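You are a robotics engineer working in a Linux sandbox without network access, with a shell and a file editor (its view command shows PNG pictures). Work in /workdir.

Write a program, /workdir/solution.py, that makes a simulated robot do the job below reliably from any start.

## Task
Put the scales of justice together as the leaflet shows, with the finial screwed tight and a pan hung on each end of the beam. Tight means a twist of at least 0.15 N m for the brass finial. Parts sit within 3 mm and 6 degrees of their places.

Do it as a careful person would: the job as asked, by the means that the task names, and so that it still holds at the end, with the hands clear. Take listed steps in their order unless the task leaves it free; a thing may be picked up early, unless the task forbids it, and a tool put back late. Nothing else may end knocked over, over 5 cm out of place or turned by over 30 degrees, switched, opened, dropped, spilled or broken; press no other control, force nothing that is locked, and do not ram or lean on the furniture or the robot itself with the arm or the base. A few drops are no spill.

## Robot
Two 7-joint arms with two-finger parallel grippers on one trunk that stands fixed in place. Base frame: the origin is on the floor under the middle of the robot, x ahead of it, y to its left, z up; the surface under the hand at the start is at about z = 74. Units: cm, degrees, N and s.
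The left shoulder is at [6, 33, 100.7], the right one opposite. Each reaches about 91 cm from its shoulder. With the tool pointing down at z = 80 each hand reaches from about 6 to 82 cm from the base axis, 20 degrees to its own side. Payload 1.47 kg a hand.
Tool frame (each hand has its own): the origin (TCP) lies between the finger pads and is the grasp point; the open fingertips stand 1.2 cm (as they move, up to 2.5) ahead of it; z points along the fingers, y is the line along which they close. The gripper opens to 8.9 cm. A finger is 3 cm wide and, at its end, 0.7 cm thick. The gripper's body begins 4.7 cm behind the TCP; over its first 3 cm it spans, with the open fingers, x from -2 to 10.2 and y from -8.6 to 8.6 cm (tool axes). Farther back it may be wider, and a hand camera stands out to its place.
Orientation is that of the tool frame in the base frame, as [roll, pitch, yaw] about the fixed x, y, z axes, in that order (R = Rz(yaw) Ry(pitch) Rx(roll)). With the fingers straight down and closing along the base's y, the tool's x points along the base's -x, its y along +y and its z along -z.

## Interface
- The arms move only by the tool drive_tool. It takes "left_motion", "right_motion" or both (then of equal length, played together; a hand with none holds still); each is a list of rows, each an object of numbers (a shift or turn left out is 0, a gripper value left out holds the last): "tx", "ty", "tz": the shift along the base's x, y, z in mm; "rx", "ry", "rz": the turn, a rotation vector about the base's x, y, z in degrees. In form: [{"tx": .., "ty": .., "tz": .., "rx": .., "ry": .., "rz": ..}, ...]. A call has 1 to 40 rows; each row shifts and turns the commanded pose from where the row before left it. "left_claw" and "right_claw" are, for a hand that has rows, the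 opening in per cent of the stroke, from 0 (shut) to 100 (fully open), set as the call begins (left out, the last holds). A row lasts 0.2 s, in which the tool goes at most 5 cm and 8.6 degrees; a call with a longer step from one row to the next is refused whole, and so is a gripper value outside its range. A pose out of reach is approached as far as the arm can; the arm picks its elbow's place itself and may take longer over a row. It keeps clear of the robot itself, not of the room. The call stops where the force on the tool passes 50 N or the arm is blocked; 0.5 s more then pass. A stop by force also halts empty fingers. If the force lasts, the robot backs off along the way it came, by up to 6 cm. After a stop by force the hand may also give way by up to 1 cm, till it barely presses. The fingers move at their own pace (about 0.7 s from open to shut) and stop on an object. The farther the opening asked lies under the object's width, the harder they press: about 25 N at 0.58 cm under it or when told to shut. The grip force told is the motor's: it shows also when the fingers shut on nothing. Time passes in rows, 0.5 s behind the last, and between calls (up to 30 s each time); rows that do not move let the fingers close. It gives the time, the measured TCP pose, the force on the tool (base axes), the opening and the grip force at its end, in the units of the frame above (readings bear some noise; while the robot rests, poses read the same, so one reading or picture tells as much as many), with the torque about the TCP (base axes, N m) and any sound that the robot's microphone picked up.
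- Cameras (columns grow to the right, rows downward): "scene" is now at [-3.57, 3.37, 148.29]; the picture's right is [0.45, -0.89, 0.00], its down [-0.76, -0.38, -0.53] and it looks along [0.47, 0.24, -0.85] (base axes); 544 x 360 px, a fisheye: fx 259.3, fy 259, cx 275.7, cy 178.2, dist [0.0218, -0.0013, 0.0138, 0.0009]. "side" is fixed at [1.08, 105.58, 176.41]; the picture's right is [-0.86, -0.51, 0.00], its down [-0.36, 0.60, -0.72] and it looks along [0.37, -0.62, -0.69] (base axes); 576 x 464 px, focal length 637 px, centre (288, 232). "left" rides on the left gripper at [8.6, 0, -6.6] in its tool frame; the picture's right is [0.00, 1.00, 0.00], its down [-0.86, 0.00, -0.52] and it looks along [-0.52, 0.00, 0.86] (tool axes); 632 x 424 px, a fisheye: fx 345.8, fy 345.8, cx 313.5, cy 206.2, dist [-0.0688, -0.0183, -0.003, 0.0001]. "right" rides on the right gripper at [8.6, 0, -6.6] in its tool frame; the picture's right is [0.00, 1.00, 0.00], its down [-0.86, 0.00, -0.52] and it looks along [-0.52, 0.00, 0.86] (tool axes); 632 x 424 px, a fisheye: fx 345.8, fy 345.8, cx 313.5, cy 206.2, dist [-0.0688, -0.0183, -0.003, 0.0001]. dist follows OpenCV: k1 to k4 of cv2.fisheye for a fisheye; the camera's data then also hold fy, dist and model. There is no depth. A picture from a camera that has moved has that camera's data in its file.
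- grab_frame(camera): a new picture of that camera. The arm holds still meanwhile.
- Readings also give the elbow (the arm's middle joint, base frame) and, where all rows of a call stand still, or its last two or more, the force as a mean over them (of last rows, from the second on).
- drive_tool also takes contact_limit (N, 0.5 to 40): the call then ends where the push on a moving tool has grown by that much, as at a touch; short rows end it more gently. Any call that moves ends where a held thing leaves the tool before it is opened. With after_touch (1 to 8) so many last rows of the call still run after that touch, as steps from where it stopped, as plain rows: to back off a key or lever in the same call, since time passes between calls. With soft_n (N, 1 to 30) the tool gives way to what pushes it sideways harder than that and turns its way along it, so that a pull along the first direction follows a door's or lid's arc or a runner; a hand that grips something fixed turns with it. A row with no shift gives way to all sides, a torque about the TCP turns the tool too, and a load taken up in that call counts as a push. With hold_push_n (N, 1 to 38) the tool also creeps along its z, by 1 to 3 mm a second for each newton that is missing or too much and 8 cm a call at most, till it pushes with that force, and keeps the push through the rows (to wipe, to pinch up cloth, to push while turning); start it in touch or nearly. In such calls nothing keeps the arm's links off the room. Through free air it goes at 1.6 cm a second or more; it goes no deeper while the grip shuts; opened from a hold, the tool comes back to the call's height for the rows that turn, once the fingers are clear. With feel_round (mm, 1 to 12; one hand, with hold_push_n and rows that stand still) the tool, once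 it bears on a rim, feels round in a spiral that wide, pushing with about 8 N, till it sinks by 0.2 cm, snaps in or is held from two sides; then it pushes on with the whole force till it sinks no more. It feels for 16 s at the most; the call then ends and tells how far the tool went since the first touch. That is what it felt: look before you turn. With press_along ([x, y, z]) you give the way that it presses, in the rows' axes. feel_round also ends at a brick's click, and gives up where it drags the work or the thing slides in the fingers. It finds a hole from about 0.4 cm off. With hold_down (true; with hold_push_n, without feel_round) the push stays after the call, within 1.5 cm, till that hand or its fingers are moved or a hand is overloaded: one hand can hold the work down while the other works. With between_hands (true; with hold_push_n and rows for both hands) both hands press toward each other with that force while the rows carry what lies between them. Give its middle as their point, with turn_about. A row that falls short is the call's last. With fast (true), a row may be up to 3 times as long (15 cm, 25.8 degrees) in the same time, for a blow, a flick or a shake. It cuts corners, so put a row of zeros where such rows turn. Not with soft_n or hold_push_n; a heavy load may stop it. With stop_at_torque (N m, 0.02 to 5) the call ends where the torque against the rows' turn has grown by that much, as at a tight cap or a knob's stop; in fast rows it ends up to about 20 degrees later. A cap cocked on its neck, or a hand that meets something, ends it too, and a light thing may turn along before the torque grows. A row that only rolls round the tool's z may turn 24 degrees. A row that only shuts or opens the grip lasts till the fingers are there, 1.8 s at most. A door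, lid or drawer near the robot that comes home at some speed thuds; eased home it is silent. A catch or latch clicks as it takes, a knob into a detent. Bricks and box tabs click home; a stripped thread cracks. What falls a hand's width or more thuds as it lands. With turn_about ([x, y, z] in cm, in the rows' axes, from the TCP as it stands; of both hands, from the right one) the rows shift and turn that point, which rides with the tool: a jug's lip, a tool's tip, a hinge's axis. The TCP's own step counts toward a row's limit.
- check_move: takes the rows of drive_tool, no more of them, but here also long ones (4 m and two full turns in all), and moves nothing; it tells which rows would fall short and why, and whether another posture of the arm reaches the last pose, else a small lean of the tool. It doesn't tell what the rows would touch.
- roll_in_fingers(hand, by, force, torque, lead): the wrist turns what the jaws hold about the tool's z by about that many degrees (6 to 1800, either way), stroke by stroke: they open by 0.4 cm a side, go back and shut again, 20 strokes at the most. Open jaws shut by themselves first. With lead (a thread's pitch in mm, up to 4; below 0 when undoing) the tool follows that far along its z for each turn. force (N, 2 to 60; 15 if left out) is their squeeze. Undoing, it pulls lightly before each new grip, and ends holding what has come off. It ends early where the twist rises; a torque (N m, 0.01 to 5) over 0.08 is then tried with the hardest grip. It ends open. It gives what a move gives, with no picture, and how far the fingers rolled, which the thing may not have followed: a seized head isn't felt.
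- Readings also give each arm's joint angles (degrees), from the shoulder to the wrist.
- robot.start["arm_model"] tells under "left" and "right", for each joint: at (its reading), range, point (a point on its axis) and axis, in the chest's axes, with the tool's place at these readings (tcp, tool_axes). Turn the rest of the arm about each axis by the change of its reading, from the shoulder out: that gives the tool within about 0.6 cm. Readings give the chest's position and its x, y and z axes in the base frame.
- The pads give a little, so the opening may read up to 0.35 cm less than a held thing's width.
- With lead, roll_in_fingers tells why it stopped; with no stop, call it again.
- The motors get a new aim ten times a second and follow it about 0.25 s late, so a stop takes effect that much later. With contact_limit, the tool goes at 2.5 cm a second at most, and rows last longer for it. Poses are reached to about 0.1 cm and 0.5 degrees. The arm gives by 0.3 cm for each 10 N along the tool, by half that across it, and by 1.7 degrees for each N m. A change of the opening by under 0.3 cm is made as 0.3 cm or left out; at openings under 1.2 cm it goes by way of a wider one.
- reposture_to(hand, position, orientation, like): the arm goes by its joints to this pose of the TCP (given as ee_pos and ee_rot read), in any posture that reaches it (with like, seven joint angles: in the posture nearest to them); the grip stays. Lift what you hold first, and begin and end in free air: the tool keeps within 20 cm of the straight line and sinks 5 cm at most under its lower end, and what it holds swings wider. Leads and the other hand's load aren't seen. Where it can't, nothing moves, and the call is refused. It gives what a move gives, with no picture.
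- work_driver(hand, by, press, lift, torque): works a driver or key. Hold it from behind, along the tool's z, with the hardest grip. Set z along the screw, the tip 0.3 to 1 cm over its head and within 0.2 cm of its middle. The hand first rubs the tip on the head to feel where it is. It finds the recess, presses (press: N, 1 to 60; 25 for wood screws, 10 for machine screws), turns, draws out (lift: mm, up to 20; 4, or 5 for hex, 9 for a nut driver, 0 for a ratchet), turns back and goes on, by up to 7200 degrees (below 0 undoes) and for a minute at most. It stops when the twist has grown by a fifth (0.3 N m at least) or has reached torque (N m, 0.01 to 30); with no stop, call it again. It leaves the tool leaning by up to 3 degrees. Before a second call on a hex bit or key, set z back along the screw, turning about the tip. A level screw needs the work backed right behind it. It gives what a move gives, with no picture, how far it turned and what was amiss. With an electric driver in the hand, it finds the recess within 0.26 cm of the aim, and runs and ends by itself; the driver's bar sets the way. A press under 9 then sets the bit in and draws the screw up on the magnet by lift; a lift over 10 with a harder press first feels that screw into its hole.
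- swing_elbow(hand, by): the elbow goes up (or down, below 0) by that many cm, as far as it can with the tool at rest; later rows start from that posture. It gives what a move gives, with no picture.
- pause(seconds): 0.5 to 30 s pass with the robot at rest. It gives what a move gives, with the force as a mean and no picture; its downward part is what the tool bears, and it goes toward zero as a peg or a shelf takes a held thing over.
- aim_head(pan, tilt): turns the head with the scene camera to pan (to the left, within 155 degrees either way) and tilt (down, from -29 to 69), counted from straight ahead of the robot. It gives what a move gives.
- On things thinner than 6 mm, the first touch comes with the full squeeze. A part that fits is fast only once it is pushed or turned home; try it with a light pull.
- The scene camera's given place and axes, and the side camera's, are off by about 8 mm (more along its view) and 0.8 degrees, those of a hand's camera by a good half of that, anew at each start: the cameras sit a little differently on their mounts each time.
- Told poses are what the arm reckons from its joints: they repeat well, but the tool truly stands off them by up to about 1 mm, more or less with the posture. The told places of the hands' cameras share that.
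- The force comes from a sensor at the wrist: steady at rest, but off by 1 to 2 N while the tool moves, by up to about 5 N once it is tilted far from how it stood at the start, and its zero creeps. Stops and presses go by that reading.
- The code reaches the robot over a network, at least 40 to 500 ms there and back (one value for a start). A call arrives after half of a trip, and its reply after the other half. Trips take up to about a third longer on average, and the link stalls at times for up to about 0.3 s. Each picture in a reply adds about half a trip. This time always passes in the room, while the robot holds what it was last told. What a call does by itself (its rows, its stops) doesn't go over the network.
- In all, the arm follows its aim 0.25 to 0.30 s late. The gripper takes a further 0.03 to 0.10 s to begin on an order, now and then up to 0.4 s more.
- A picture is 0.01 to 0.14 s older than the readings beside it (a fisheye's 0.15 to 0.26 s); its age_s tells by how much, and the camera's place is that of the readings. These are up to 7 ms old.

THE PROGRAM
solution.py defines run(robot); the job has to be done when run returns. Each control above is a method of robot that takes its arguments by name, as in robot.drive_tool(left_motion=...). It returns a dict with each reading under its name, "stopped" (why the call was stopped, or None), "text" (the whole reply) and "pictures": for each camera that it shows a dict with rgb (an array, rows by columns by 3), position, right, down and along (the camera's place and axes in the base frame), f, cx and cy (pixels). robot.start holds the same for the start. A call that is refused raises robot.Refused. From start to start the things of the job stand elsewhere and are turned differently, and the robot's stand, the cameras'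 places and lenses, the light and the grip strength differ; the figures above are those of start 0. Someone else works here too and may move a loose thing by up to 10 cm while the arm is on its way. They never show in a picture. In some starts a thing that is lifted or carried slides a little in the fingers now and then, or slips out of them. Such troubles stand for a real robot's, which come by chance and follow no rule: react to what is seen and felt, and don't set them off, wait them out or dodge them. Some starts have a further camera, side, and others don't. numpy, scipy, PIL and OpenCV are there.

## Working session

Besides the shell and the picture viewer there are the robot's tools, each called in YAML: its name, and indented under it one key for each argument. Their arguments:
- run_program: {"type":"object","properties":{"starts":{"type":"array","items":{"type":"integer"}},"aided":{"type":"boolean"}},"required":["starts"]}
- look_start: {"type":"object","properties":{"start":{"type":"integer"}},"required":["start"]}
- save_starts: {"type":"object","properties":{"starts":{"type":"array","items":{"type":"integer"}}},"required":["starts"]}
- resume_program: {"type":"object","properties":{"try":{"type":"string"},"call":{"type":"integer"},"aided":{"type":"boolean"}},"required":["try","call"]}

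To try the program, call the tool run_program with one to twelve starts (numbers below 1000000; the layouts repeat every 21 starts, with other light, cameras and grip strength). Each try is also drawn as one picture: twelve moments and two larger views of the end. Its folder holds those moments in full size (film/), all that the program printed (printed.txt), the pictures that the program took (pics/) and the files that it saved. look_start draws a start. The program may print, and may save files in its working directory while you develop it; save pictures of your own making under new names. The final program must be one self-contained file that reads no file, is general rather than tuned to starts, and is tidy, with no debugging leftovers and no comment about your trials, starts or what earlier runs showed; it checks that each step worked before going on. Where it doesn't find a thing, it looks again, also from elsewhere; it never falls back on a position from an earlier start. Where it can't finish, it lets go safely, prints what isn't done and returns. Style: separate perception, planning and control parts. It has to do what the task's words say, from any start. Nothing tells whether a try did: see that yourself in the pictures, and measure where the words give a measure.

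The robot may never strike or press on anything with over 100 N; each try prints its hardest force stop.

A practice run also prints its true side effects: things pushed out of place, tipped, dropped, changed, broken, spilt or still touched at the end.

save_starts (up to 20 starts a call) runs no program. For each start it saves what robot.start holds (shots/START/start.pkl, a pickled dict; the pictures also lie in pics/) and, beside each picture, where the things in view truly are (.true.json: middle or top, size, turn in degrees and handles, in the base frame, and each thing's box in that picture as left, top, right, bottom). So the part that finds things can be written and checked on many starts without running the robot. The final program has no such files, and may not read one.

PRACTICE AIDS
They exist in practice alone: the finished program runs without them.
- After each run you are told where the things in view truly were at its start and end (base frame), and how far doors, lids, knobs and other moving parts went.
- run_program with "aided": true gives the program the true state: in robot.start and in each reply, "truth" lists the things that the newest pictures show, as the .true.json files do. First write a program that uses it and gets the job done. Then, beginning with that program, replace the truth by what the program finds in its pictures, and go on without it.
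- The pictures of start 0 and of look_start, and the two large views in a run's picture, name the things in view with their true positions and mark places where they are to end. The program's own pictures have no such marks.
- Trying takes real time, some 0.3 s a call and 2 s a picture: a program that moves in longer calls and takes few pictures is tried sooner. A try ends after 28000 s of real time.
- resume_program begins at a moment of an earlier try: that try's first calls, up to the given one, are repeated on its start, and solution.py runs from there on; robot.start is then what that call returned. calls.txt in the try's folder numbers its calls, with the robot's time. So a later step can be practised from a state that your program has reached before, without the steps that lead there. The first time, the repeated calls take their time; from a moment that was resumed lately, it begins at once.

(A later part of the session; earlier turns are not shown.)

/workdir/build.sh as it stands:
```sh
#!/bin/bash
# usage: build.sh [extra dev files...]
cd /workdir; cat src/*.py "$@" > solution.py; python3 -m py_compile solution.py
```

```bash
cd /workdir && cat src/h_control.py && sed -n 1,200p src/d_scene.py
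```

```text
# ---------------------------------------------------------------------------
# Control: moving the hands and reading them
# ---------------------------------------------------------------------------

ROW_TURN = 7.5           # degrees
MOST_ROWS = 40


def rows_along(path, step):
    """Rows that follow a path with a gentle start and end, none longer than step."""
    effort = [max(distance / step, angle / ROW_TURN, 1e-6) for distance, angle in map(apart, path, path[1:])]
    marks = np.r_[0, np.cumsum(effort)]
    if marks[-1] < 1:
        pace = np.ones(1)
    else:
        count = int(marks[-1]) + 3
        pace = np.minimum(np.minimum(np.arange(count), np.arange(count)[::-1]) + 1, 3)
    places = np.interp(np.cumsum(pace) / pace.sum() * marks[-1], marks, np.arange(len(path)))
    index = np.minimum(places.astype(int), len(path) - 2)
    stops = [path[0]] + [between(path[i], path[i + 1], share) for i, share in zip(index, places - index)]
    return [dict(zip(("tx", "ty", "tz", "rx", "ry", "rz"), np.r_[10 * (b - a)[:3, 3], rotation_vector(a, b)].tolist()))
            for a, b in zip(stops, stops[1:])]


class Hands:
    """The robot's two hands, with their latest readings."""

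    def __init__(self, robot):
        self.robot, self.readings = robot, robot.start
        self.aims = {}           # the commanded poses, where known; the hands stick a little off them

    def call(self, control, **arguments):
        try:
            reply = getattr(self.robot, control)(**arguments)
        except self.robot.Refused as refusal:
            raise Trouble(f"{control} was refused: {refusal}") from refusal
        if "left_ee_pos" in reply:
            self.readings = reply
        return reply

    def tool(self, hand):
        R = Rotation.from_euler("xyz", self.readings[hand + "_ee_rot"], degrees=True).as_matrix()
        return pose(R, self.readings[hand + "_ee_pos"])

    def joints(self, hand):
        return np.array(self.readings[hand + "_joint angles"])

    def opening(self, hand):
        return float(np.clip(self.readings[hand + "_grip_width"], 0, FULL_OPENING))

    def drive(self, hand, rows, **options):
        """Play rows; gives the reason if they were stopped."""
        for first in range(0, len(rows), MOST_ROWS):
            stopped = self.call("drive_tool", **{hand + "_motion": rows[first:first + MOST_ROWS]}, **options)["stopped"]
            if stopped:
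                return stopped
        return None

    def follow(self, hand, path, step=3.5, **options):
        aim = self.aims.pop(hand, self.tool(hand))
        stopped = self.drive(hand, rows_along(np.vstack([[aim], path]), step), **options)
        distance, angle = apart(path[-1], self.tool(hand))
        if not stopped and distance < 0.3 and angle < 2:
            self.aims[hand] = between(path[-1], self.tool(hand), 0.25)
        return stopped

    def straight(self, hand, goal, step=2.0, **options):
        return self.follow(hand, goal[None], step, **options)

    def reposture(self, hand, goal, joints):
        self.aims.pop(hand, None)
        self.call("reposture_to", hand=hand, position=goal[:3, 3].tolist(), like=joints.tolist(),
                  orientation=Rotation.from_matrix(goal[:3, :3]).as_euler("xyz", degrees=True).tolist())

    def open(self, hand, opening):
        self.drive(hand, [{}], **{hand + "_claw": float(min(100, 100 * opening / FULL_OPENING))})

    def feel(self, hand, width):
        """Press down lightly and feel round in a spiral, width mm wide, till the held part sinks."""
        self.aims.pop(hand, None)
        self.drive(hand, [{}], hold_push_n=4, feel_round=width, press_along=[0, 0, -1])

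    def screw(self, hand, degrees, torque, lead):
        """Roll what lies between the fingers, clockwise if degrees is positive; tells whether the twist rose."""
        self.aims.pop(hand, None)
        reply = self.call("roll_in_fingers", hand=hand, by=degrees, force=15, torque=torque, lead=lead)
        return "twist" in (reply["stopped"] or "")

    def bears_twist(self, hand, torque):
        """Grip and turn clockwise by a few degrees; tells whether this torque was met."""
        self.aims.pop(hand, None)
        self.open(hand, 0)
        return "torque" in (self.drive(hand, [{"rz": -0.3}] * 20, stop_at_torque=torque) or "")

    def pause(self, seconds):
        self.call("pause", seconds=seconds)

    def picture(self, hand):
        self.pause(0.5)
        return self.call("grab_frame", camera=hand)["pictures"][hand]


# ---------------------------------------------------------------------------
# Perception: finding the parts by their silhouettes
# ---------------------------------------------------------------------------

PARTS = ("plinth", "column", "beam", "finial", "pan", "pan")
FIXED = 1e-6             # the doubt about something that cannot change
PERCHED_DOUBT = (0.4, 0.4, 0.2, 0.06, 0.06, 0.1)

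Find = namedtuple("Find", "score fill kind pose")


def colour_of(kind):
    return "marble" if kind == "plinth" else "brass"


class Thing:
    """A part or the leaflet. The plinth carries what is mounted on it, as (kind, offset)."""

    def __init__(self, kind, T, perched=False):
        self.kind, self.pose, self.mounted = kind, T, []
        self.perched = perched   # it need not rest flat on the table
        self.fit = 1.0           # the share of its outline that lay on edges when it was last seen
        self.rise = 0.0          # how much higher it seemed to that camera than it is

    @property
    def pieces(self):
        return [(SHAPES[kind], colour_of(kind), self.pose @ offset)
                for kind, offset in [(self.kind, np.eye(4))] + self.mounted]

    @property
    def middle(self):
        return apply(self.pose, SHAPES[self.kind].middle)

    @property
    def cloud(self):
        return np.vstack([apply(T, shape.cloud) for shape, _, T in self.pieces])

    def moved(self, motion):
        """A copy, as it would stand after a motion."""
        copy = Thing(self.kind, motion @ self.pose)
        copy.mounted = list(self.mounted)
        return copy

    def body(self, rise=FIXED):
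        """A body that may slide and turn on the table, or in all ways if perched. Hung pans are left out."""
        if self.perched:
            return Body(self.pieces, shift(*self.middle), PERCHED_DOUBT)
        spin = FIXED if self.kind in ROUND and abs(self.pose[2, 2]) > 0.9 else 0.2
        pieces = [piece for i, piece in enumerate(self.pieces) if i == 0 or piece[0] is not SHAPES["pan"]]
        return Body(pieces, shift(*self.middle), (1, 1, rise, FIXED, FIXED, spin), grounded=True)


def screens_of(things):
    return [(shape, T) for thing in things for shape, _, T in thing.pieces]


class Clues:
    """What a view says for and against a part, pixel by pixel, leaving out what is known."""

    def __init__(self, view, leaflet, screens=()):
        self.view = view
        self.clear = view.shows(view.grid) & ~view.behind(*view.fingers)
        if leaflet:
            self.clear &= ~grown(view.behind(SHAPES["leaflet"], leaflet.pose), 4)
        self.explain(screens)

    def explain(self, screens):
        claimed = np.zeros_like(self.clear)
        for shape, T in screens:
            if apply(inv(self.view.pose) @ T, shape.middle)[2] > 0:
                claimed |= self.view.silhouette(shape, T)
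        self.free = self.clear & ~grown(claimed, 2)
        maps = {name: layer[::COARSE, ::COARSE] for name, layer in self.view.maps.items()}
        maps["brass"] = np.maximum(maps["brass"], 0.7 * maps["glare"])
        self.table, self.marble = maps["table"] * self.clear, maps["marble"] * self.clear
        self.evidence = {colour: (1.2 * maps[colour] - 0.2) * self.free - 0.8 * self.table
                         for colour in ("brass", "marble")}

    def weigh(self, kind, T):
        """The evidence for a part at this pose, the number of pixels that could give some, and of all its pixels."""
        outlines = self.view.outlines(SHAPES[kind], T)
        corner, stencil = cutout(outlines)
        return [float((window(layer, corner, stencil.shape[::-1]) * stencil).sum())
                for layer in (self.evidence[colour_of(kind)], self.free)] + [float(stencil.sum())]

    def votes(self, points, plinth):
        """The evidence for brass at each point of a grid, and which points are in plain sight."""
        pixels = self.view.project(points) / COARSE
        layers = np.dstack([self.evidence["brass"] - 0.5 * self.table - 1.3 * self.marble, self.free, self.table])
        votes, free, table = np.moveaxis(self.view.sample(layers.astype(np.float32), pixels), -1, 0)
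        seen = self.view.shows(pixels * COARSE) & (free > 0.5)
        unsure, local = seen & (table < 0.5), inv(plinth.pose)
        seen[unsure] = ~SHAPES["plinth"].hides(apply(local, self.view.pose[:3, 3]), apply(local, points[unsure]))
        return votes * seen, seen

    def spots(self, colour, height):
        """Where blobs of a colour lie on the table, if their middles are at this height."""
        count, labels, stats, centres = cv2.connectedComponentsWithStats((self.evidence[colour] > 0.4).astype(np.uint8))
        spots = []
        for label in 1 + np.flatnonzero(stats[1:, cv2.CC_STAT_AREA] >= 20):
            ring = grown(labels == label, 5) & self.free & (labels == 0)
            spot = self.view.cast(centres[label] * COARSE, height)
            if self.table[ring].sum() > 0.4 * ring.sum() and np.linalg.norm(spot - self.view.pose[:3, 3]) < 75:
                spots.append((stats[label, cv2.CC_STAT_AREA], spot))
        return spots


def cutout(outlines):
    """The corner and the mask of the smallest window round some outlines."""
    points = np.vstack(outlines)
    corner = np.floor(points.min(0)).astype(int)
    return corner, paint(outlines, corner, np.ceil(points.max(0)).astype(int) - corner + 1)


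def window(layer, corner, size):
    """A part of a map, with zeros beyond its border."""
    move = np.float32([[1, 0, -corner[0]], [0, 1, -corner[1]]])
    return cv2.warpAffine(layer.astype(np.float32, copy=False), move, tuple(map(int, size)), flags=cv2.INTER_NEAREST)


def slide_match(kind, T, clues, reach, slack):
    """The shift over the table that fits a part best. Views may disagree by slack."""
    shape, step = SHAPES[kind], reach / 12
    span = np.arange(-12, 13) * step
    slides = np.stack(np.meshgrid(span, span, 0), -1)[:, :, 0]
    middle = apply(T, shape.middle)
    total = np.zeros(slides.shape[:2], np.float32)
    for clue in clues:
        moves = np.round((clue.view.project(middle + slides) - clue.view.project(middle)) / COARSE).astype(int)
        least, most = moves.min((0, 1)), moves.max((0, 1))
        corner, stencil = cutout(clue.view.outlines(shape, T))
        patch = window(clue.evidence[colour_of(kind)], corner + least, most - least + stencil.shape[::-1])
        response = cv2.matchTemplate(patch, stencil.astype(np.float32), cv2.TM_CCORR)
        scores = response[moves[..., 1] - least[1], moves[..., 0] - least[0]]
        total += 0.1 * scores + 0.9 * cv2.dilate(scores, np.ones((1 + 2 * round(slack / step),) * 2))
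    return total.max(), shift(*slides[np.unravel_index(total.argmax(), total.shape)]) @ T


def match(kind, poses, clues, slack):
    """The best fit of a part near one of these poses, which share a place on the table."""
    middle = apply(poses[0], SHAPES[kind].middle)
    clues = [clue for clue in clues if clue.view.shows(clue.view.project(middle))]
    if not clues:
        return Find(0, 0, kind, poses[0])
    fits = sorted((slide_match(kind, T, clues, 4.5, slack) for T in poses), key=lambda fit: -fit[0])
    score, T = max((slide_match(kind, T, clues, 1.8, slack) for _, T in fits[:4]), key=lambda fit: fit[0])
    _, free, whole = np.transpose([clue.weigh(kind, T) for clue in clues])
    return Find(score, score / (free.sum() + 1) if (free > 0.5 * whole).any() else 0, kind, T)


def nudge_match(kind, T, clue, frame, steps):
    """Nudge a pose by ever finer steps (twists in a frame) while its silhouette gains by it."""
    best = clue.weigh(kind, T)[0]
    for scale in (1, 1, 1, 0.5, 0.5, 0.5, 0.25, 0.25, 0.125):
        for step in np.vstack([steps, np.negative(steps)]):
            nudged = frame @ twist(scale * step) @ inv(frame) @ T
            score = clue.weigh(kind, nudged)[0]
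            if score > 1.005 * best + 1:
                best, T = score, nudged
    return T


def brass_field(clues, plinth, low, high, step):
    """A grid of points, and how well the views agree that each lies in brass of no known part."""
    points = np.stack(np.meshgrid(*map(np.arange, low, high, [step] * 3), indexing="ij"), -1)
    total, count = 0, 1
    for clue in clues:
        votes, seen = clue.votes(points, plinth)
        total, count = total + votes, count + seen
    return points, total / count


def brass_places(clues, plinth):
    """Where most unknown brass is, low over the table or at any height by the plinth; the likeliest first."""
    table = plinth.pose[2, 3]
    points, field = brass_field(clues, plinth, (24, -52, table + 0.5), (100, 77, table + 20), 1.0)
    field *= (points[..., 2] < table + 9) | (np.linalg.norm((points - plinth.middle)[..., :2], axis=-1) < 13)
    mass = uniform_filter(np.maximum(field - 0.3, 0), 5, mode="constant")
    for _ in range(3):
        if mass.max() > 0.002:
            place = points[np.unravel_index(mass.argmax(), mass.shape)]
            mass[np.linalg.norm(points - place, axis=-1) < 10] = 0
            yield place


def poses_within(kind, points, field, chains=400):
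    """Distinct poses of a part, in any attitude, that lie well inside the brass of a field."""
    shape, chance = SHAPES[kind], np.random.default_rng(0)
    cloud = chance.permutation(shape.cloud)[:90] - shape.middle
    origin, step = points[0, 0, 0], points[1, 1, 1] - points[0, 0, 0]

    def inside(poses):
        return map_coordinates(field, ((apply(poses, cloud) - origin) / step).T, order=1, cval=-1.5).mean(0)

    seeds = points[field >= np.sort(field, axis=None)[-300]]
    poses = pose(Rotation.from_quat(chance.normal(size=(chains, 4))).as_matrix(), chance.choice(seeds, chains))
    scores = inside(poses)
    for scale in np.geomspace(2.0, 0.08, 150):
        sizes = scale * np.r_[1, 1, 1, 1 / np.sqrt(np.var(cloud, 0).sum() - np.var(cloud, 0))]
        tried = poses @ twist(chance.normal(size=(chains, 6)) * sizes * (chance.random((chains, 6)) < 0.4))
```

```bash
cd /workdir && sleep 30; cat /tmp/m1.txt /tmp/m2.txt | awk '{print $1, substr($0,length($0)-60)}'; ./build.sh && wc -l solution.py && python3 -m pyflakes solution.py; grep -n "open(\|pickle\|truth\|import " solution.py | grep -v "hands.open\|self.open\|def open"
```

```text
0 | the pan has left the fingers | The scales are put together.
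1   75.2] | the finial has moved | The scales are put together.
2 he finial has left the fingers | The scales are put together.
3 he finial has left the fingers | The scales are put together.
4 4 79.5] | the column has moved | The scales are put together.
5 2.9 75.2] | the beam has moved | The scales are put together.
6 he finial has left the fingers | The scales are put together.
7 he finial has left the fingers | The scales are put together.
8 he column has left the fingers | The scales are put together.
9 20.7 76.3] | the pan has moved | The scales are put together.
10 | the pan has left the fingers | The scales are put together.
11 .7  75.2] | the beam has moved | The scales are put together.
2401 solution.py
8:from collections import Counter, namedtuple
10:import cv2
11:import numpy as np
12:from scipy.ndimage import map_coordinates, uniform_filter
13:from scipy.sparse.csgraph import dijkstra
14:from scipy.spatial import cKDTree
15:from scipy.spatial.transform import Rotation
python3.13: No module named pyflakes
```

run_program:
  starts: [75,76,77,78,79,80,81,82,83,84,85,86]

```text
start 75: the program ran to its end; ended at 464 s after 158 calls; force stops 0; side effects: none; picture: runs/028_start75/film.png
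truly, at the start (base frame, cm): marble plinth middle [67.3, 26.1, 82.2], turned 8.0 degrees; reeded column middle [56.6, 9.2, 79.5], turned -103.0 degrees; balance beam middle [70.1, 12.4, 75.2], turned -7.0 degrees; hanging pan middle [70.5, 51.1, 78.3], turned 138.0 degrees; hanging pan middle [62.2, -8.1, 78.3], turned 46.0 degrees; brass finial middle [47.2, 18.1, 75.2], turned 80.0 degrees
truly, at the end (base frame, cm): marble plinth middle [67.3, 26.1, 82.2], turned 8.0 degrees; reeded column middle [67.4, 26.2, 82.5], turned -98.0 degrees; balance beam middle [67.4, 26.1, 89.2], turned 8.0 degrees; hanging pan middle [59.0, 24.9, 85.8], turned 9.0 degrees; hanging pan middle [75.8, 27.3, 85.8], turned 9.0 degrees; brass finial middle [67.3, 26.1, 90.9], turned 155.0 degrees
the column sits 1.7 mm and 0.3 degrees from its place
the beam sits 0.1 mm and 0.4 degrees from its place
the finial sits 0.3 mm and 0.2 degrees from its place
the finial is home and bears a twist of over 0.15 N m
the pan sits 0.7 mm and 0.4 degrees from its place
the pan sits 0.9 mm and 0.9 degrees from its place
the pan sits 1.4 mm and 1.0 degrees from its place
the pan sits 1.1 mm and 1.3 degrees from its place
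The scales are put together.

start 76: the program ran to its end; ended at 570 s after 199 calls; force stops 0; side effects: none; picture: runs/028_start76/film.png
truly, at the start (base frame, cm): marble plinth middle [63.7, 10.7, 82.2], turned -162.0 degrees; reeded column middle [50.7, 13.2, 79.5], turned 100.0 degrees; balance beam middle [81.6, -3.5, 75.2], turned 96.0 degrees; hanging pan middle [75.4, 28.4, 78.3], turned 56.0 degrees; hanging pan middle [57.1, -5.9, 78.3], turned -129.0 degrees; brass finial middle [61.6, 29.0, 75.2], turned -58.0 degrees
truly, at the end (base frame, cm): marble plinth middle [63.6, 10.8, 82.2], turned -162.0 degrees; reeded column middle [63.6, 10.7, 82.5], turned 130.0 degrees; balance beam middle [63.6, 10.7, 89.2], turned 19.0 degrees; hanging pan middle [71.7, 13.5, 85.8], turned 19.0 degrees; hanging pan middle [55.6, 8.0, 85.8], turned -161.0 degrees; brass finial middle [63.6, 10.8, 90.9], turned 112.0 degrees
the column sits 1.3 mm and 0.4 degrees from its place
the fingers closed to 0.0 cm where the beam should be
the beam sits 0.7 mm and 0.1 degrees from its place
the finial sits 0.9 mm and 0.2 degrees from its place
the finial is home and bears a twist of over 0.15 N m
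the pan sits 0.9 mm and 0.7 degrees from its place
the pan sits 1.0 mm and 0.9 degrees from its place
the pan sits 1.5 mm and 0.8 degrees from its place
the pan sits 0.4 mm and 1.0 degrees from its place
The scales are put together.

start 77: the program ran to its end; ended at 589 s after 192 calls; force stops 0; side effects: none; picture: runs/028_start77/film.png
truly, at the start (base frame, cm): marble plinth middle [53.5, 11.9, 82.2], turned 136.0 degrees; reeded column middle [72.9, 25.7, 79.5], turned -65.0 degrees; balance beam middle [53.7, -18.7, 75.2], turned 141.0 degrees; hanging pan middle [75.6, 8.9, 78.3], turned 81.0 degrees; hanging pan middle [68.8, -1.0, 78.3], turned 113.0 degrees; brass finial middle [62.8, 24.1, 75.2], turned 156.0 degrees
truly, at the end (base frame, cm): marble plinth middle [53.5, 11.9, 82.2], turned 136.0 degrees; reeded column middle [53.5, 11.9, 82.5], turned -112.0 degrees; balance beam middle [53.5, 11.9, 89.2], turned 136.0 degrees; hanging pan middle [47.3, 17.9, 85.8], turned 136.0 degrees; hanging pan middle [59.6, 6.1, 85.8], turned 135.0 degrees; brass finial middle [53.5, 11.9, 90.9], turned -122.0 degrees
the column sits 0.3 mm and 0.2 degrees from its place
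the beam sits 0.8 mm and 0.1 degrees from its place
the finial sits 0.5 mm and 0.1 degrees from its place
the finial is home and bears a twist of over 0.15 N m
the pan sits 0.9 mm and 1.1 degrees from its place
the pan sits 1.7 mm and 0.3 degrees from its place
the pan sits 1.4 mm and 0.5 degrees from its place
the pan sits 1.6 mm and 0.1 degrees from its place
The scales are put together.

start 78: the program ran to its end; ended at 1490 s after 559 calls; force stops 0; side effects: none; picture: runs/028_start78/film.png
truly, at the start (base frame, cm): marble plinth middle [69.3, 12.2, 82.2], turned 162.0 degrees; reeded column middle [71.0, 24.1, 79.5], turned -61.0 degrees; balance beam middle [77.9, -5.5, 75.2], turned 85.0 degrees; hanging pan middle [54.0, 25.7, 78.3], turned 164.0 degrees; hanging pan middle [57.1, -7.7, 78.3], turned 79.0 degrees; brass finial middle [58.1, 6.1, 75.2], turned -75.0 degrees
truly, at the end (base frame, cm): marble plinth middle [63.5, -1.6, 77.0], turned 154.0 degrees; reeded column middle [63.3, -1.9, 76.9], turned 1.0 degrees; balance beam middle [60.5, -7.8, 75.5], turned 154.0 degrees; hanging pan middle [65.9, -7.5, 78.3], turned 151.0 degrees; hanging pan middle [54.5, -1.6, 76.3], turned 152.0 degrees; brass finial middle [59.8, -9.3, 75.1], turned 148.0 degrees
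the column sits 0.1 mm and 0.0 degrees from its place
the beam is not where it was
the beam has left the fingers
the beam sits 1.4 mm and 0.3 degrees from its place
the finial sits 0.4 mm and 0.1 degrees from its place
the finial is home and bears a twist of over 0.15 N m
the pan sits 2.7 mm and 0.6 degrees from its place
the pan is not seen in its place
the pan has left the fingers
not found: plinth
not found: plinth
not found: plinth
not found: plinth
Not done: pan, inspection

start 79: the program ran to its end; ended at 574 s after 196 calls; force stops 0; side effects: none; picture: runs/028_start79/film.png
truly, at the start (base frame, cm): marble plinth middle [53.8, -8.2, 82.2], turned 80.0 degrees; reeded column middle [66.1, 29.8, 79.5], turned 146.0 degrees; balance beam middle [70.7, -7.2, 75.2], turned 120.0 degrees; hanging pan middle [47.3, 20.3, 78.3], turned -180.0 degrees; hanging pan middle [52.8, -24.6, 78.3], turned 53.0 degrees; brass finial middle [67.0, 11.9, 75.2], turned 149.0 degrees
truly, at the end (base frame, cm): marble plinth middle [53.1, -8.4, 82.2], turned 79.0 degrees; reeded column middle [53.0, -8.4, 82.5], turned -139.0 degrees; balance beam middle [53.1, -8.4, 89.2], turned -100.0 degrees; hanging pan middle [54.6, -0.1, 85.8], turned -101.0 degrees; hanging pan middle [51.6, -16.7, 85.8], turned 79.0 degrees; brass finial middle [53.1, -8.4, 90.9], turned 129.0 degrees
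the column sits 1.5 mm and 0.2 degrees from its place
the fingers closed to 0.0 cm where the beam should be
the beam sits 1.1 mm and 0.5 degrees from its place
the finial sits 1.0 mm and 0.1 degrees from its place
the finial is home and bears a twist of over 0.15 N m
the pan sits 1.3 mm and 0.5 degrees from its place
the pan sits 2.7 mm and 0.5 degrees from its place
the pan sits 1.8 mm and 0.7 degrees from its place
the pan sits 0.8 mm and 1.0 degrees from its place
The scales are put together.

start 80: the program ran to its end; ended at 755 s after 263 calls; force stops 0; side effects: none; picture: runs/028_start80/film.png
truly, at the start (base frame, cm): marble plinth middle [65.3, 30.8, 82.2], turned 110.0 degrees; reeded column middle [53.5, 38.1, 79.5], turned 92.0 degrees; balance beam middle [53.3, -13.8, 75.2], turned 14.0 degrees; hanging pan middle [64.6, 46.3, 78.3], turned 94.0 degrees; hanging pan middle [68.8, 8.6, 78.3], turned -1.0 degrees; brass finial middle [55.5, 46.1, 75.2], turned -151.0 degrees
truly, at the end (base frame, cm): marble plinth middle [65.3, 30.8, 82.2], turned 110.0 degrees; reeded column middle [65.3, 30.8, 82.5], turned 26.0 degrees; balance beam middle [65.3, 30.8, 89.2], turned -70.0 degrees; hanging pan middle [68.1, 22.8, 85.8], turned 110.0 degrees; hanging pan middle [62.4, 38.7, 85.8], turned 109.0 degrees; brass finial middle [65.3, 30.8, 90.9], turned 56.0 degrees
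the column sits 0.4 mm and 0.2 degrees from its place
the beam has left the fingers
the beam sits 1.0 mm and 0.3 degrees from its place
the finial has left the fingers
the finial sits 0.4 mm and 0.3 degrees from its place
the finial is home and bears a twist of over 0.15 N m
the pan sits 0.8 mm and 0.2 degrees from its place
the pan sits 2.6 mm and 0.7 degrees from its place
the pan sits 0.4 mm and 0.4 degrees from its place
the pan sits 0.6 mm and 0.2 degrees from its place
The scales are put together.

start 81: the program ran to its end; ended at 636 s after 215 calls; force stops 0; side effects: none; picture: runs/028_start81/film.png
truly, at the start (base frame, cm): marble plinth middle [68.5, 5.4, 82.2], turned -9.0 degrees; reeded column middle [67.9, 33.0, 79.5], turned 103.0 degrees; balance beam middle [75.1, -11.7, 75.2], turned 108.0 degrees; hanging pan middle [73.2, 22.6, 78.3], turned -8.0 degrees; hanging pan middle [61.0, -25.1, 78.3], turned 92.0 degrees; brass finial middle [53.2, 13.0, 75.2], turned 128.0 degrees
truly, at the end (base frame, cm): marble plinth middle [68.5, 5.4, 82.2], turned -9.0 degrees; reeded column middle [68.5, 5.4, 82.5], turned 95.0 degrees; balance beam middle [68.5, 5.4, 89.2], turned 171.0 degrees; hanging pan middle [77.0, 4.1, 85.8], turned -9.0 degrees; hanging pan middle [60.1, 6.6, 85.8], turned 172.0 degrees; brass finial middle [68.5, 5.4, 90.9], turned 178.0 degrees
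the column sits 1.5 mm and 0.1 degrees from its place
the beam sits 1.1 mm and 0.2 degrees from its place
the finial sits 0.3 mm and 0.3 degrees from its place
the finial is home and bears a twist of over 0.15 N m
the pan sits 2.0 mm and 0.4 degrees from its place
the pan sits 1.7 mm and 1.9 degrees from its place
the pan sits 1.6 mm and 0.2 degrees from its place
the pan sits 1.4 mm and 0.1 degrees from its place
The scales are put together.

start 82: the program ran to its end; ended at 938 s after 345 calls; force stops 0; side effects: none; picture: runs/028_start82/film.png
truly, at the start (base frame, cm): marble plinth middle [35.9, 19.9, 82.2], turned -39.0 degrees; reeded column middle [56.1, 10.9, 79.5], turned -52.0 degrees; balance beam middle [47.4, -1.0, 75.2], turned 146.0 degrees; hanging pan middle [67.7, 23.6, 78.3], turned -83.0 degrees; hanging pan middle [69.6, -26.0, 78.3], turned -167.0 degrees; brass finial middle [48.2, 11.9, 75.2], turned -165.0 degrees
truly, at the end (base frame, cm): marble plinth middle [36.2, 20.2, 82.2], turned -38.0 degrees; reeded column middle [36.2, 20.2, 82.5], turned -95.0 degrees; balance beam middle [36.2, 20.2, 89.2], turned 142.0 degrees; hanging pan middle [29.6, 25.4, 85.8], turned -41.0 degrees; hanging pan middle [42.9, 15.1, 85.8], turned -36.0 degrees; brass finial middle [36.2, 20.2, 90.9], turned -122.0 degrees
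the column sits 0.2 mm and 0.1 degrees from its place
the fingers closed to 1.3 cm where the beam should be
the beam has left the fingers
the beam sits 0.8 mm and 0.1 degrees from its place
the finial sits 0.4 mm and 0.0 degrees from its place
the finial is home and bears a twist of over 0.15 N m
the pan sits 0.6 mm and 3.5 degrees from its place
the pan has left the fingers
the pan has left the fingers
the pan sits 1.3 mm and 2.1 degrees from its place
the pan sits 0.9 mm and 3.8 degrees from its place
the pan sits 1.3 mm and 2.0 degrees from its place
The scales are put together.

start 83: the program ran to its end; ended at 717 s after 244 calls; force stops 0; side effects: none; picture: runs/028_start83/film.png
truly, at the start (base frame, cm): marble plinth middle [64.3, 14.3, 82.2], turned 17.0 degrees; reeded column middle [56.4, 43.5, 79.5], turned 65.0 degrees; balance beam middle [45.4, 7.7, 75.2], turned -178.0 degrees; hanging pan middle [65.3, 33.3, 78.3], turned -74.0 degrees; hanging pan middle [70.1, -15.0, 78.3], turned -60.0 degrees; brass finial middle [63.9, 43.3, 75.2], turned -55.0 degrees
truly, at the end (base frame, cm): marble plinth middle [64.3, 14.2, 82.2], turned 15.0 degrees; reeded column middle [64.3, 14.2, 82.5], turned 83.0 degrees; balance beam middle [64.3, 14.2, 89.2], turned -165.0 degrees; hanging pan middle [56.1, 12.0, 85.8], turned -164.0 degrees; hanging pan middle [72.4, 16.4, 85.8], turned -165.0 degrees; brass finial middle [64.3, 14.2, 90.9], turned 155.0 degrees
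the column sits 0.9 mm and 0.3 degrees from its place
the beam sits 0.1 mm and 0.4 degrees from its place
the finial sits 0.3 mm and 0.4 degrees from its place
the finial is home and bears a twist of over 0.15 N m
the pan sits 0.4 mm and 0.6 degrees from its place
the pan has left the fingers
the pan has shifted in the fingers
the pan sits 1.3 mm and 0.2 degrees from its place
the pan sits 2.0 mm and 0.7 degrees from its place
the pan sits 0.4 mm and 0.5 degrees from its place
The scales are put together.

start 84: the program ran to its end; ended at 877 s after 386 calls; force stops 0; side effects: none; picture: runs/028_start84/film.png
truly, at the start (base frame, cm): marble plinth middle [66.9, 18.4, 82.2], turned -72.0 degrees; reeded column middle [76.3, 30.8, 79.5], turned -131.0 degrees; balance beam middle [46.7, 16.6, 75.2], turned 3.0 degrees; hanging pan middle [59.5, 62.9, 78.3], turned -24.0 degrees; hanging pan middle [54.7, -2.0, 78.3], turned 138.0 degrees; brass finial middle [66.5, 37.7, 75.2], turned 56.0 degrees
truly, at the end (base frame, cm): marble plinth middle [66.9, 18.4, 82.2], turned -72.0 degrees; reeded column middle [67.0, 18.5, 82.5], turned 41.0 degrees; balance beam middle [67.0, 18.5, 89.2], turned -72.0 degrees; hanging pan middle [59.5, 62.9, 78.3], turned -24.0 degrees; hanging pan middle [54.7, -2.0, 78.3], turned 138.0 degrees; brass finial middle [99.2, 62.6, 75.2], turned 137.0 degrees
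the column has left the fingers
the column has left the fingers
the column has left the fingers
the column sits 0.0 mm and 0.0 degrees from its place
the beam sits 0.7 mm and 0.3 degrees from its place
the finial has left the fingers
the finial has left the fingers
the finial has left the fingers
the finial has left the fingers
the finial has left the fingers
the finial is out of reach
the finial is out of reach
the finial is out of reach
the finial is out of reach
the finial is out of reach
the finial is out of reach
the finial is out of reach
the finial is out of reach
the finial is out of reach
the finial is out of reach
the finial is out of reach
the finial is out of reach
the finial is out of reach
the finial is out of reach
the finial is out of reach
the finial is out of reach
the finial is out of reach
the finial is out of reach
the finial is out of reach
the finial is out of reach
Not done: finial, tightening, pan, pan, inspection

start 85: the program ran to its end; ended at 1234 s after 471 calls; force stops 0; side effects: none; picture: runs/028_start85/film.png
truly, at the start (base frame, cm): marble plinth middle [59.0, 25.1, 82.2], turned 112.0 degrees; reeded column middle [57.7, 39.0, 79.5], turned 55.0 degrees; balance beam middle [57.7, -1.6, 75.2], turned 73.0 degrees; hanging pan middle [42.3, 24.2, 78.3], turned -116.0 degrees; hanging pan middle [73.9, 27.4, 78.3], turned -65.0 degrees; brass finial middle [69.0, 59.1, 75.2], turned 104.0 degrees
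truly, at the end (base frame, cm): marble plinth middle [58.3, 24.2, 82.2], turned 112.0 degrees; reeded column middle [58.4, 24.2, 82.5], turned -12.0 degrees; balance beam middle [58.3, 24.3, 89.2], turned -68.0 degrees; hanging pan middle [61.6, 16.4, 85.8], turned -72.0 degrees; hanging pan middle [55.2, 32.1, 85.8], turned 112.0 degrees; brass finial middle [58.3, 24.2, 90.9], turned -133.0 degrees
the column sits 0.2 mm and 0.2 degrees from its place
the beam has left the fingers
the beam has left the fingers
the beam sits 0.9 mm and 0.1 degrees from its place
the finial sits 0.2 mm and 0.3 degrees from its place
the finial is home and bears a twist of over 0.15 N m
the pan sits 1.4 mm and 4.2 degrees from its place
the pan has left the fingers
the pan has left the fingers
the pan cannot be brought there as it is held
the pan has left the fingers
the pan has left the fingers
the pan sits 0.2 mm and 0.8 degrees from its place
the pan sits 1.1 mm and 3.9 degrees from its place
the pan sits 0.3 mm and 0.5 degrees from its place
The scales are put together.

start 86: the program ran to its end; ended at 691 s after 259 calls; force stops 0; side effects: none; picture: runs/028_start86/film.png
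truly, at the start (base frame, cm): marble plinth middle [47.4, -6.8, 82.2], turned 146.0 degrees; reeded column middle [79.6, 44.4, 79.5], turned 61.0 degrees; balance beam middle [69.8, -5.7, 75.2], turned 145.0 degrees; hanging pan middle [76.9, 32.2, 78.3], turned -74.0 degrees; hanging pan middle [76.3, 19.2, 78.3], turned -119.0 degrees; brass finial middle [48.8, 16.7, 75.2], turned -136.0 degrees
truly, at the end (base frame, cm): marble plinth middle [47.4, -6.8, 82.2], turned 146.0 degrees; reeded column middle [47.4, -6.8, 82.5], turned 15.0 degrees; balance beam middle [47.4, -6.8, 89.2], turned 146.0 degrees; hanging pan middle [40.4, -2.1, 85.8], turned -34.0 degrees; hanging pan middle [54.4, -11.6, 85.8], turned -34.0 degrees; brass finial middle [47.4, -6.8, 90.9], turned -62.0 degrees
the column has left the fingers
the column sits 1.1 mm and 0.2 degrees from its place
the beam sits 1.4 mm and 0.2 degrees from its place
the fingers closed to 0.0 cm where the finial should be
the finial sits 0.1 mm and 0.2 degrees from its place
the finial is home and bears a twist of over 0.15 N m
the pan sits 1.3 mm and 0.1 degrees from its place
the pan has left the fingers
the pan sits 1.3 mm and 1.3 degrees from its place
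the pan sits 1.2 mm and 0.2 degrees from its place
the pan sits 0.6 mm and 0.7 degrees from its place
The scales are put together.
```

View /workdir/runs/028_start78/film.png

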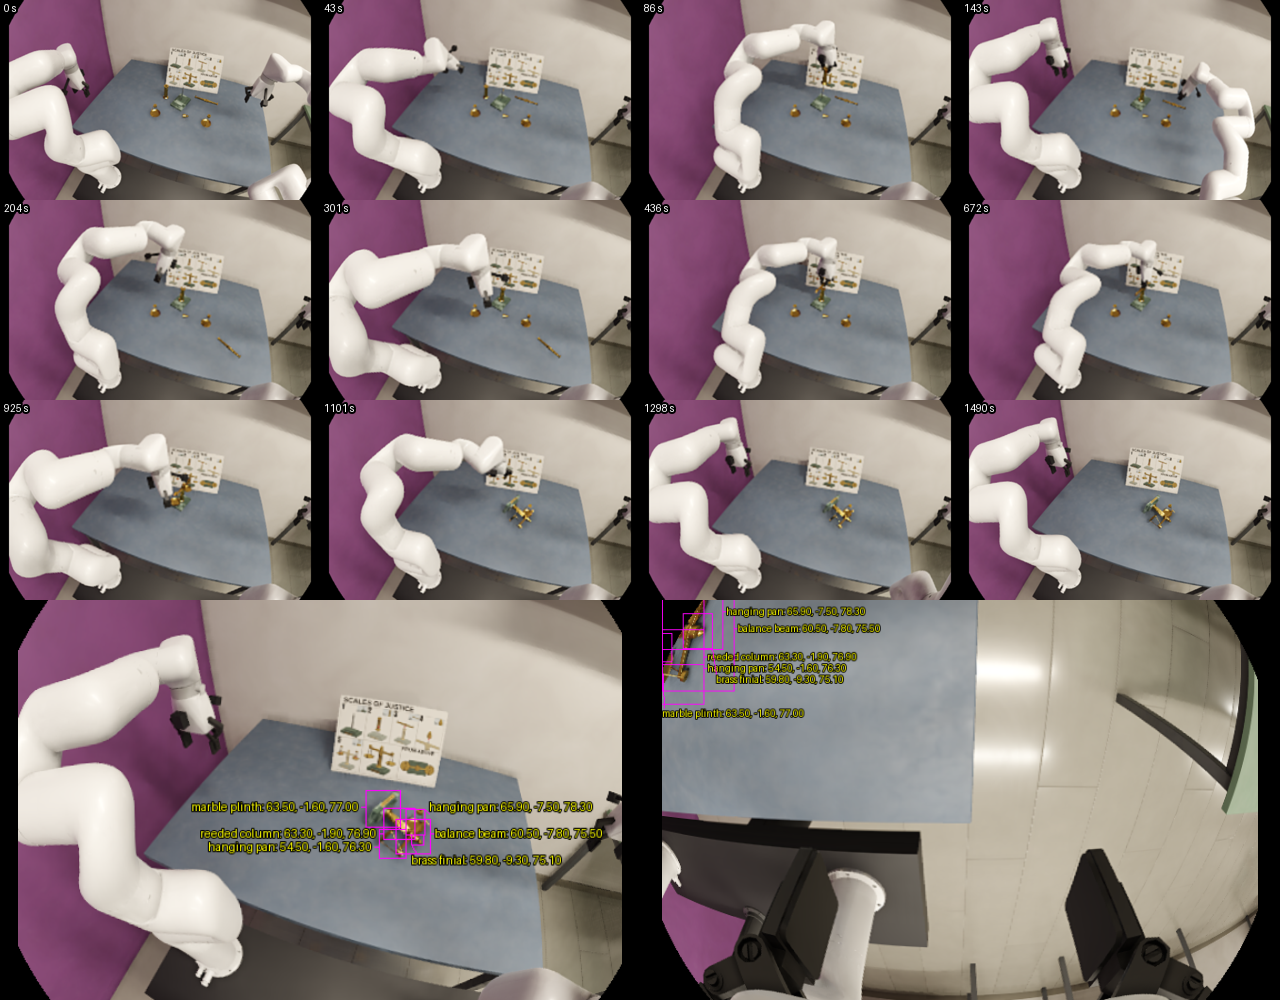

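```bash
cd /workdir && ls runs/028_start78 runs/028_start78/film && ls runs/028_start78/pics | wc -l && sed -n 1,5p runs/028_start78/calls.txt | cut -c1-300; grep -n "" runs/028_start78/calls.txt | sed -n 150,330p | cut -c1-170
```

```text
runs/028_start78:
calls.txt
film
film.png
pics
printed.txt
solution.py

runs/028_start78/film:
00_0s.png
01_43s.png
02_86s.png
03_143s.png
04_204s.png
05_301s.png
06_436s.png
07_672s.png
08_925s.png
09_1101s.png
10_1298s.png
11_1490s.png
282
1 4.5 s drive_tool
2 8.5 s reposture_to
3 12.6 s drive_tool
4 16.0 s reposture_to
5 20.2 s drive_tool
150:150 368.5 s drive_tool
151:151 369.6 s pause
152:152 369.8 s grab_frame
153:153 376.1 s drive_tool
154:154 377.2 s pause
155:155 377.3 s grab_frame
156:156 382.6 s drive_tool
157:157 384.3 s reposture_to
158:158 386.6 s drive_tool
159:159 387.8 s pause
160:160 387.9 s grab_frame
161:161 392.0 s drive_tool
162:162 393.1 s pause
163:163 393.3 s grab_frame
164:164 399.6 s drive_tool
165:165 400.7 s pause
166:166 400.8 s grab_frame
167:167 413.4 s drive_tool
168:168 418.4 s drive_tool
169:169 419.6 s pause
170:170 419.7 s grab_frame
171:171 421.0 s drive_tool
172:172 425.1 s drive_tool
173:173 426.2 s drive_tool
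174:174 430.8 s drive_tool
175:175 432.0 s pause
176:176 432.1 s grab_frame
177:177 434.7 s drive_tool
178:178 435.8 s pause
179:179 435.9 s grab_frame
180:180 437.5 s drive_tool
181:181 441.1 s drive_tool
182:182 442.2 s drive_tool
183:183 445.2 s drive_tool
184:184 446.4 s pause
185:185 446.5 s grab_frame
186:186 458.3 s drive_tool
187:187 459.4 s reposture_to
188:188 460.7 s drive_tool
189:189 466.1 s drive_tool
190:190 467.2 s pause
191:191 467.4 s grab_frame
192:192 468.6 s drive_tool
193:193 472.7 s drive_tool
194:194 473.8 s drive_tool
195:195 480.1 s drive_tool
196:196 481.2 s pause
197:197 481.4 s grab_frame
198:198 483.9 s drive_tool
199:199 485.0 s pause
200:200 485.2 s grab_frame
201:201 486.8 s drive_tool
202:202 489.2 s drive_tool
203:203 490.3 s drive_tool
204:204 493.2 s drive_tool
205:205 494.4 s pause
206:206 494.5 s grab_frame
207:207 501.1 s drive_tool
208:208 503.0 s reposture_to
209:209 504.1 s drive_tool
210:210 508.4 s drive_tool
211:211 509.6 s pause
212:212 509.7 s grab_frame
213:213 511.3 s drive_tool
214:214 513.6 s drive_tool
215:215 576.7 s roll_in_fingers
216:216 637.0 s roll_in_fingers
217:217 670.5 s roll_in_fingers
218:218 671.5 s drive_tool
219:219 673.5 s drive_tool
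220:220 674.6 s drive_tool
221:221 677.6 s drive_tool
222:222 678.7 s pause
223:223 678.8 s grab_frame
224:224 691.1 s drive_tool
225:225 692.3 s pause
226:226 692.5 s grab_frame
227:227 693.8 s drive_tool
228:228 697.7 s drive_tool
229:229 699.0 s drive_tool
230:230 703.4 s drive_tool
231:231 704.7 s pause
232:232 704.8 s grab_frame
233:233 706.6 s drive_tool
234:234 709.3 s drive_tool
235:235 710.4 s pause
236:236 710.6 s grab_frame
237:237 713.6 s drive_tool
238:238 714.8 s pause
239:239 714.9 s grab_frame
240:240 717.3 s drive_tool
241:241 718.4 s pause
242:242 718.6 s grab_frame
243:243 720.4 s drive_tool
244:244 723.1 s drive_tool
245:245 724.2 s drive_tool
246:246 727.1 s drive_tool
247:247 728.3 s pause
248:248 728.4 s grab_frame
249:249 743.5 s drive_tool
250:250 744.7 s pause
251:251 744.8 s grab_frame
252:252 746.1 s drive_tool
253:253 750.2 s drive_tool
254:254 751.4 s drive_tool
255:255 755.2 s drive_tool
256:256 756.4 s pause
257:257 756.5 s grab_frame
258:258 759.7 s drive_tool
259:259 763.3 s drive_tool
260:260 764.4 s pause
261:261 764.5 s grab_frame
262:262 767.7 s drive_tool
263:263 769.8 s drive_tool
264:264 770.9 s pause
265:265 771.0 s grab_frame
266:266 773.6 s drive_tool
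267:267 775.1 s drive_tool
268:268 776.2 s pause
269:269 776.4 s grab_frame
270:270 778.0 s drive_tool
271:271 779.8 s drive_tool
272:272 791.9 s drive_tool
273:273 796.4 s drive_tool
274:274 797.3 s drive_tool
275:275 798.4 s drive_tool
276:276 801.1 s drive_tool
277:277 802.2 s pause
278:278 802.4 s grab_frame
279:279 804.4 s drive_tool
280:280 806.7 s drive_tool
281:281 807.8 s pause
282:282 808.0 s grab_frame
283:283 811.0 s drive_tool
284:284 812.1 s pause
285:285 812.3 s grab_frame
286:286 815.4 s drive_tool
287:287 816.5 s pause
288:288 816.6 s grab_frame
289:289 821.2 s drive_tool
290:290 822.4 s pause
291:291 822.5 s grab_frame
292:292 826.4 s drive_tool
293:293 827.5 s pause
294:294 827.7 s grab_frame
295:295 834.0 s drive_tool
296:296 835.2 s pause
297:297 835.4 s grab_frame
298:298 839.2 s drive_tool
299:299 840.2 s reposture_to
300:300 841.5 s drive_tool
301:301 845.7 s drive_tool
302:302 846.8 s pause
303:303 846.9 s grab_frame
304:304 850.2 s drive_tool
305:305 851.3 s pause
306:306 851.5 s grab_frame
307:307 857.7 s drive_tool
308:308 858.9 s pause
309:309 859.0 s grab_frame
310:310 876.2 s drive_tool
311:311 877.9 s reposture_to
312:312 880.7 s drive_tool
313:313 881.8 s pause
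314:314 881.9 s grab_frame
315:315 884.6 s drive_tool
316:316 885.7 s pause
317:317 885.9 s grab_frame
318:318 890.3 s drive_tool
319:319 891.5 s pause
320:320 891.6 s grab_frame
321:321 896.5 s drive_tool
322:322 898.3 s reposture_to
323:323 902.7 s drive_tool
324:324 903.8 s pause
325:325 904.0 s grab_frame
326:326 908.4 s drive_tool
327:327 909.3 s reposture_to
328:328 911.2 s drive_tool
329:329 912.4 s pause
330:330 912.5 s grab_frame
```

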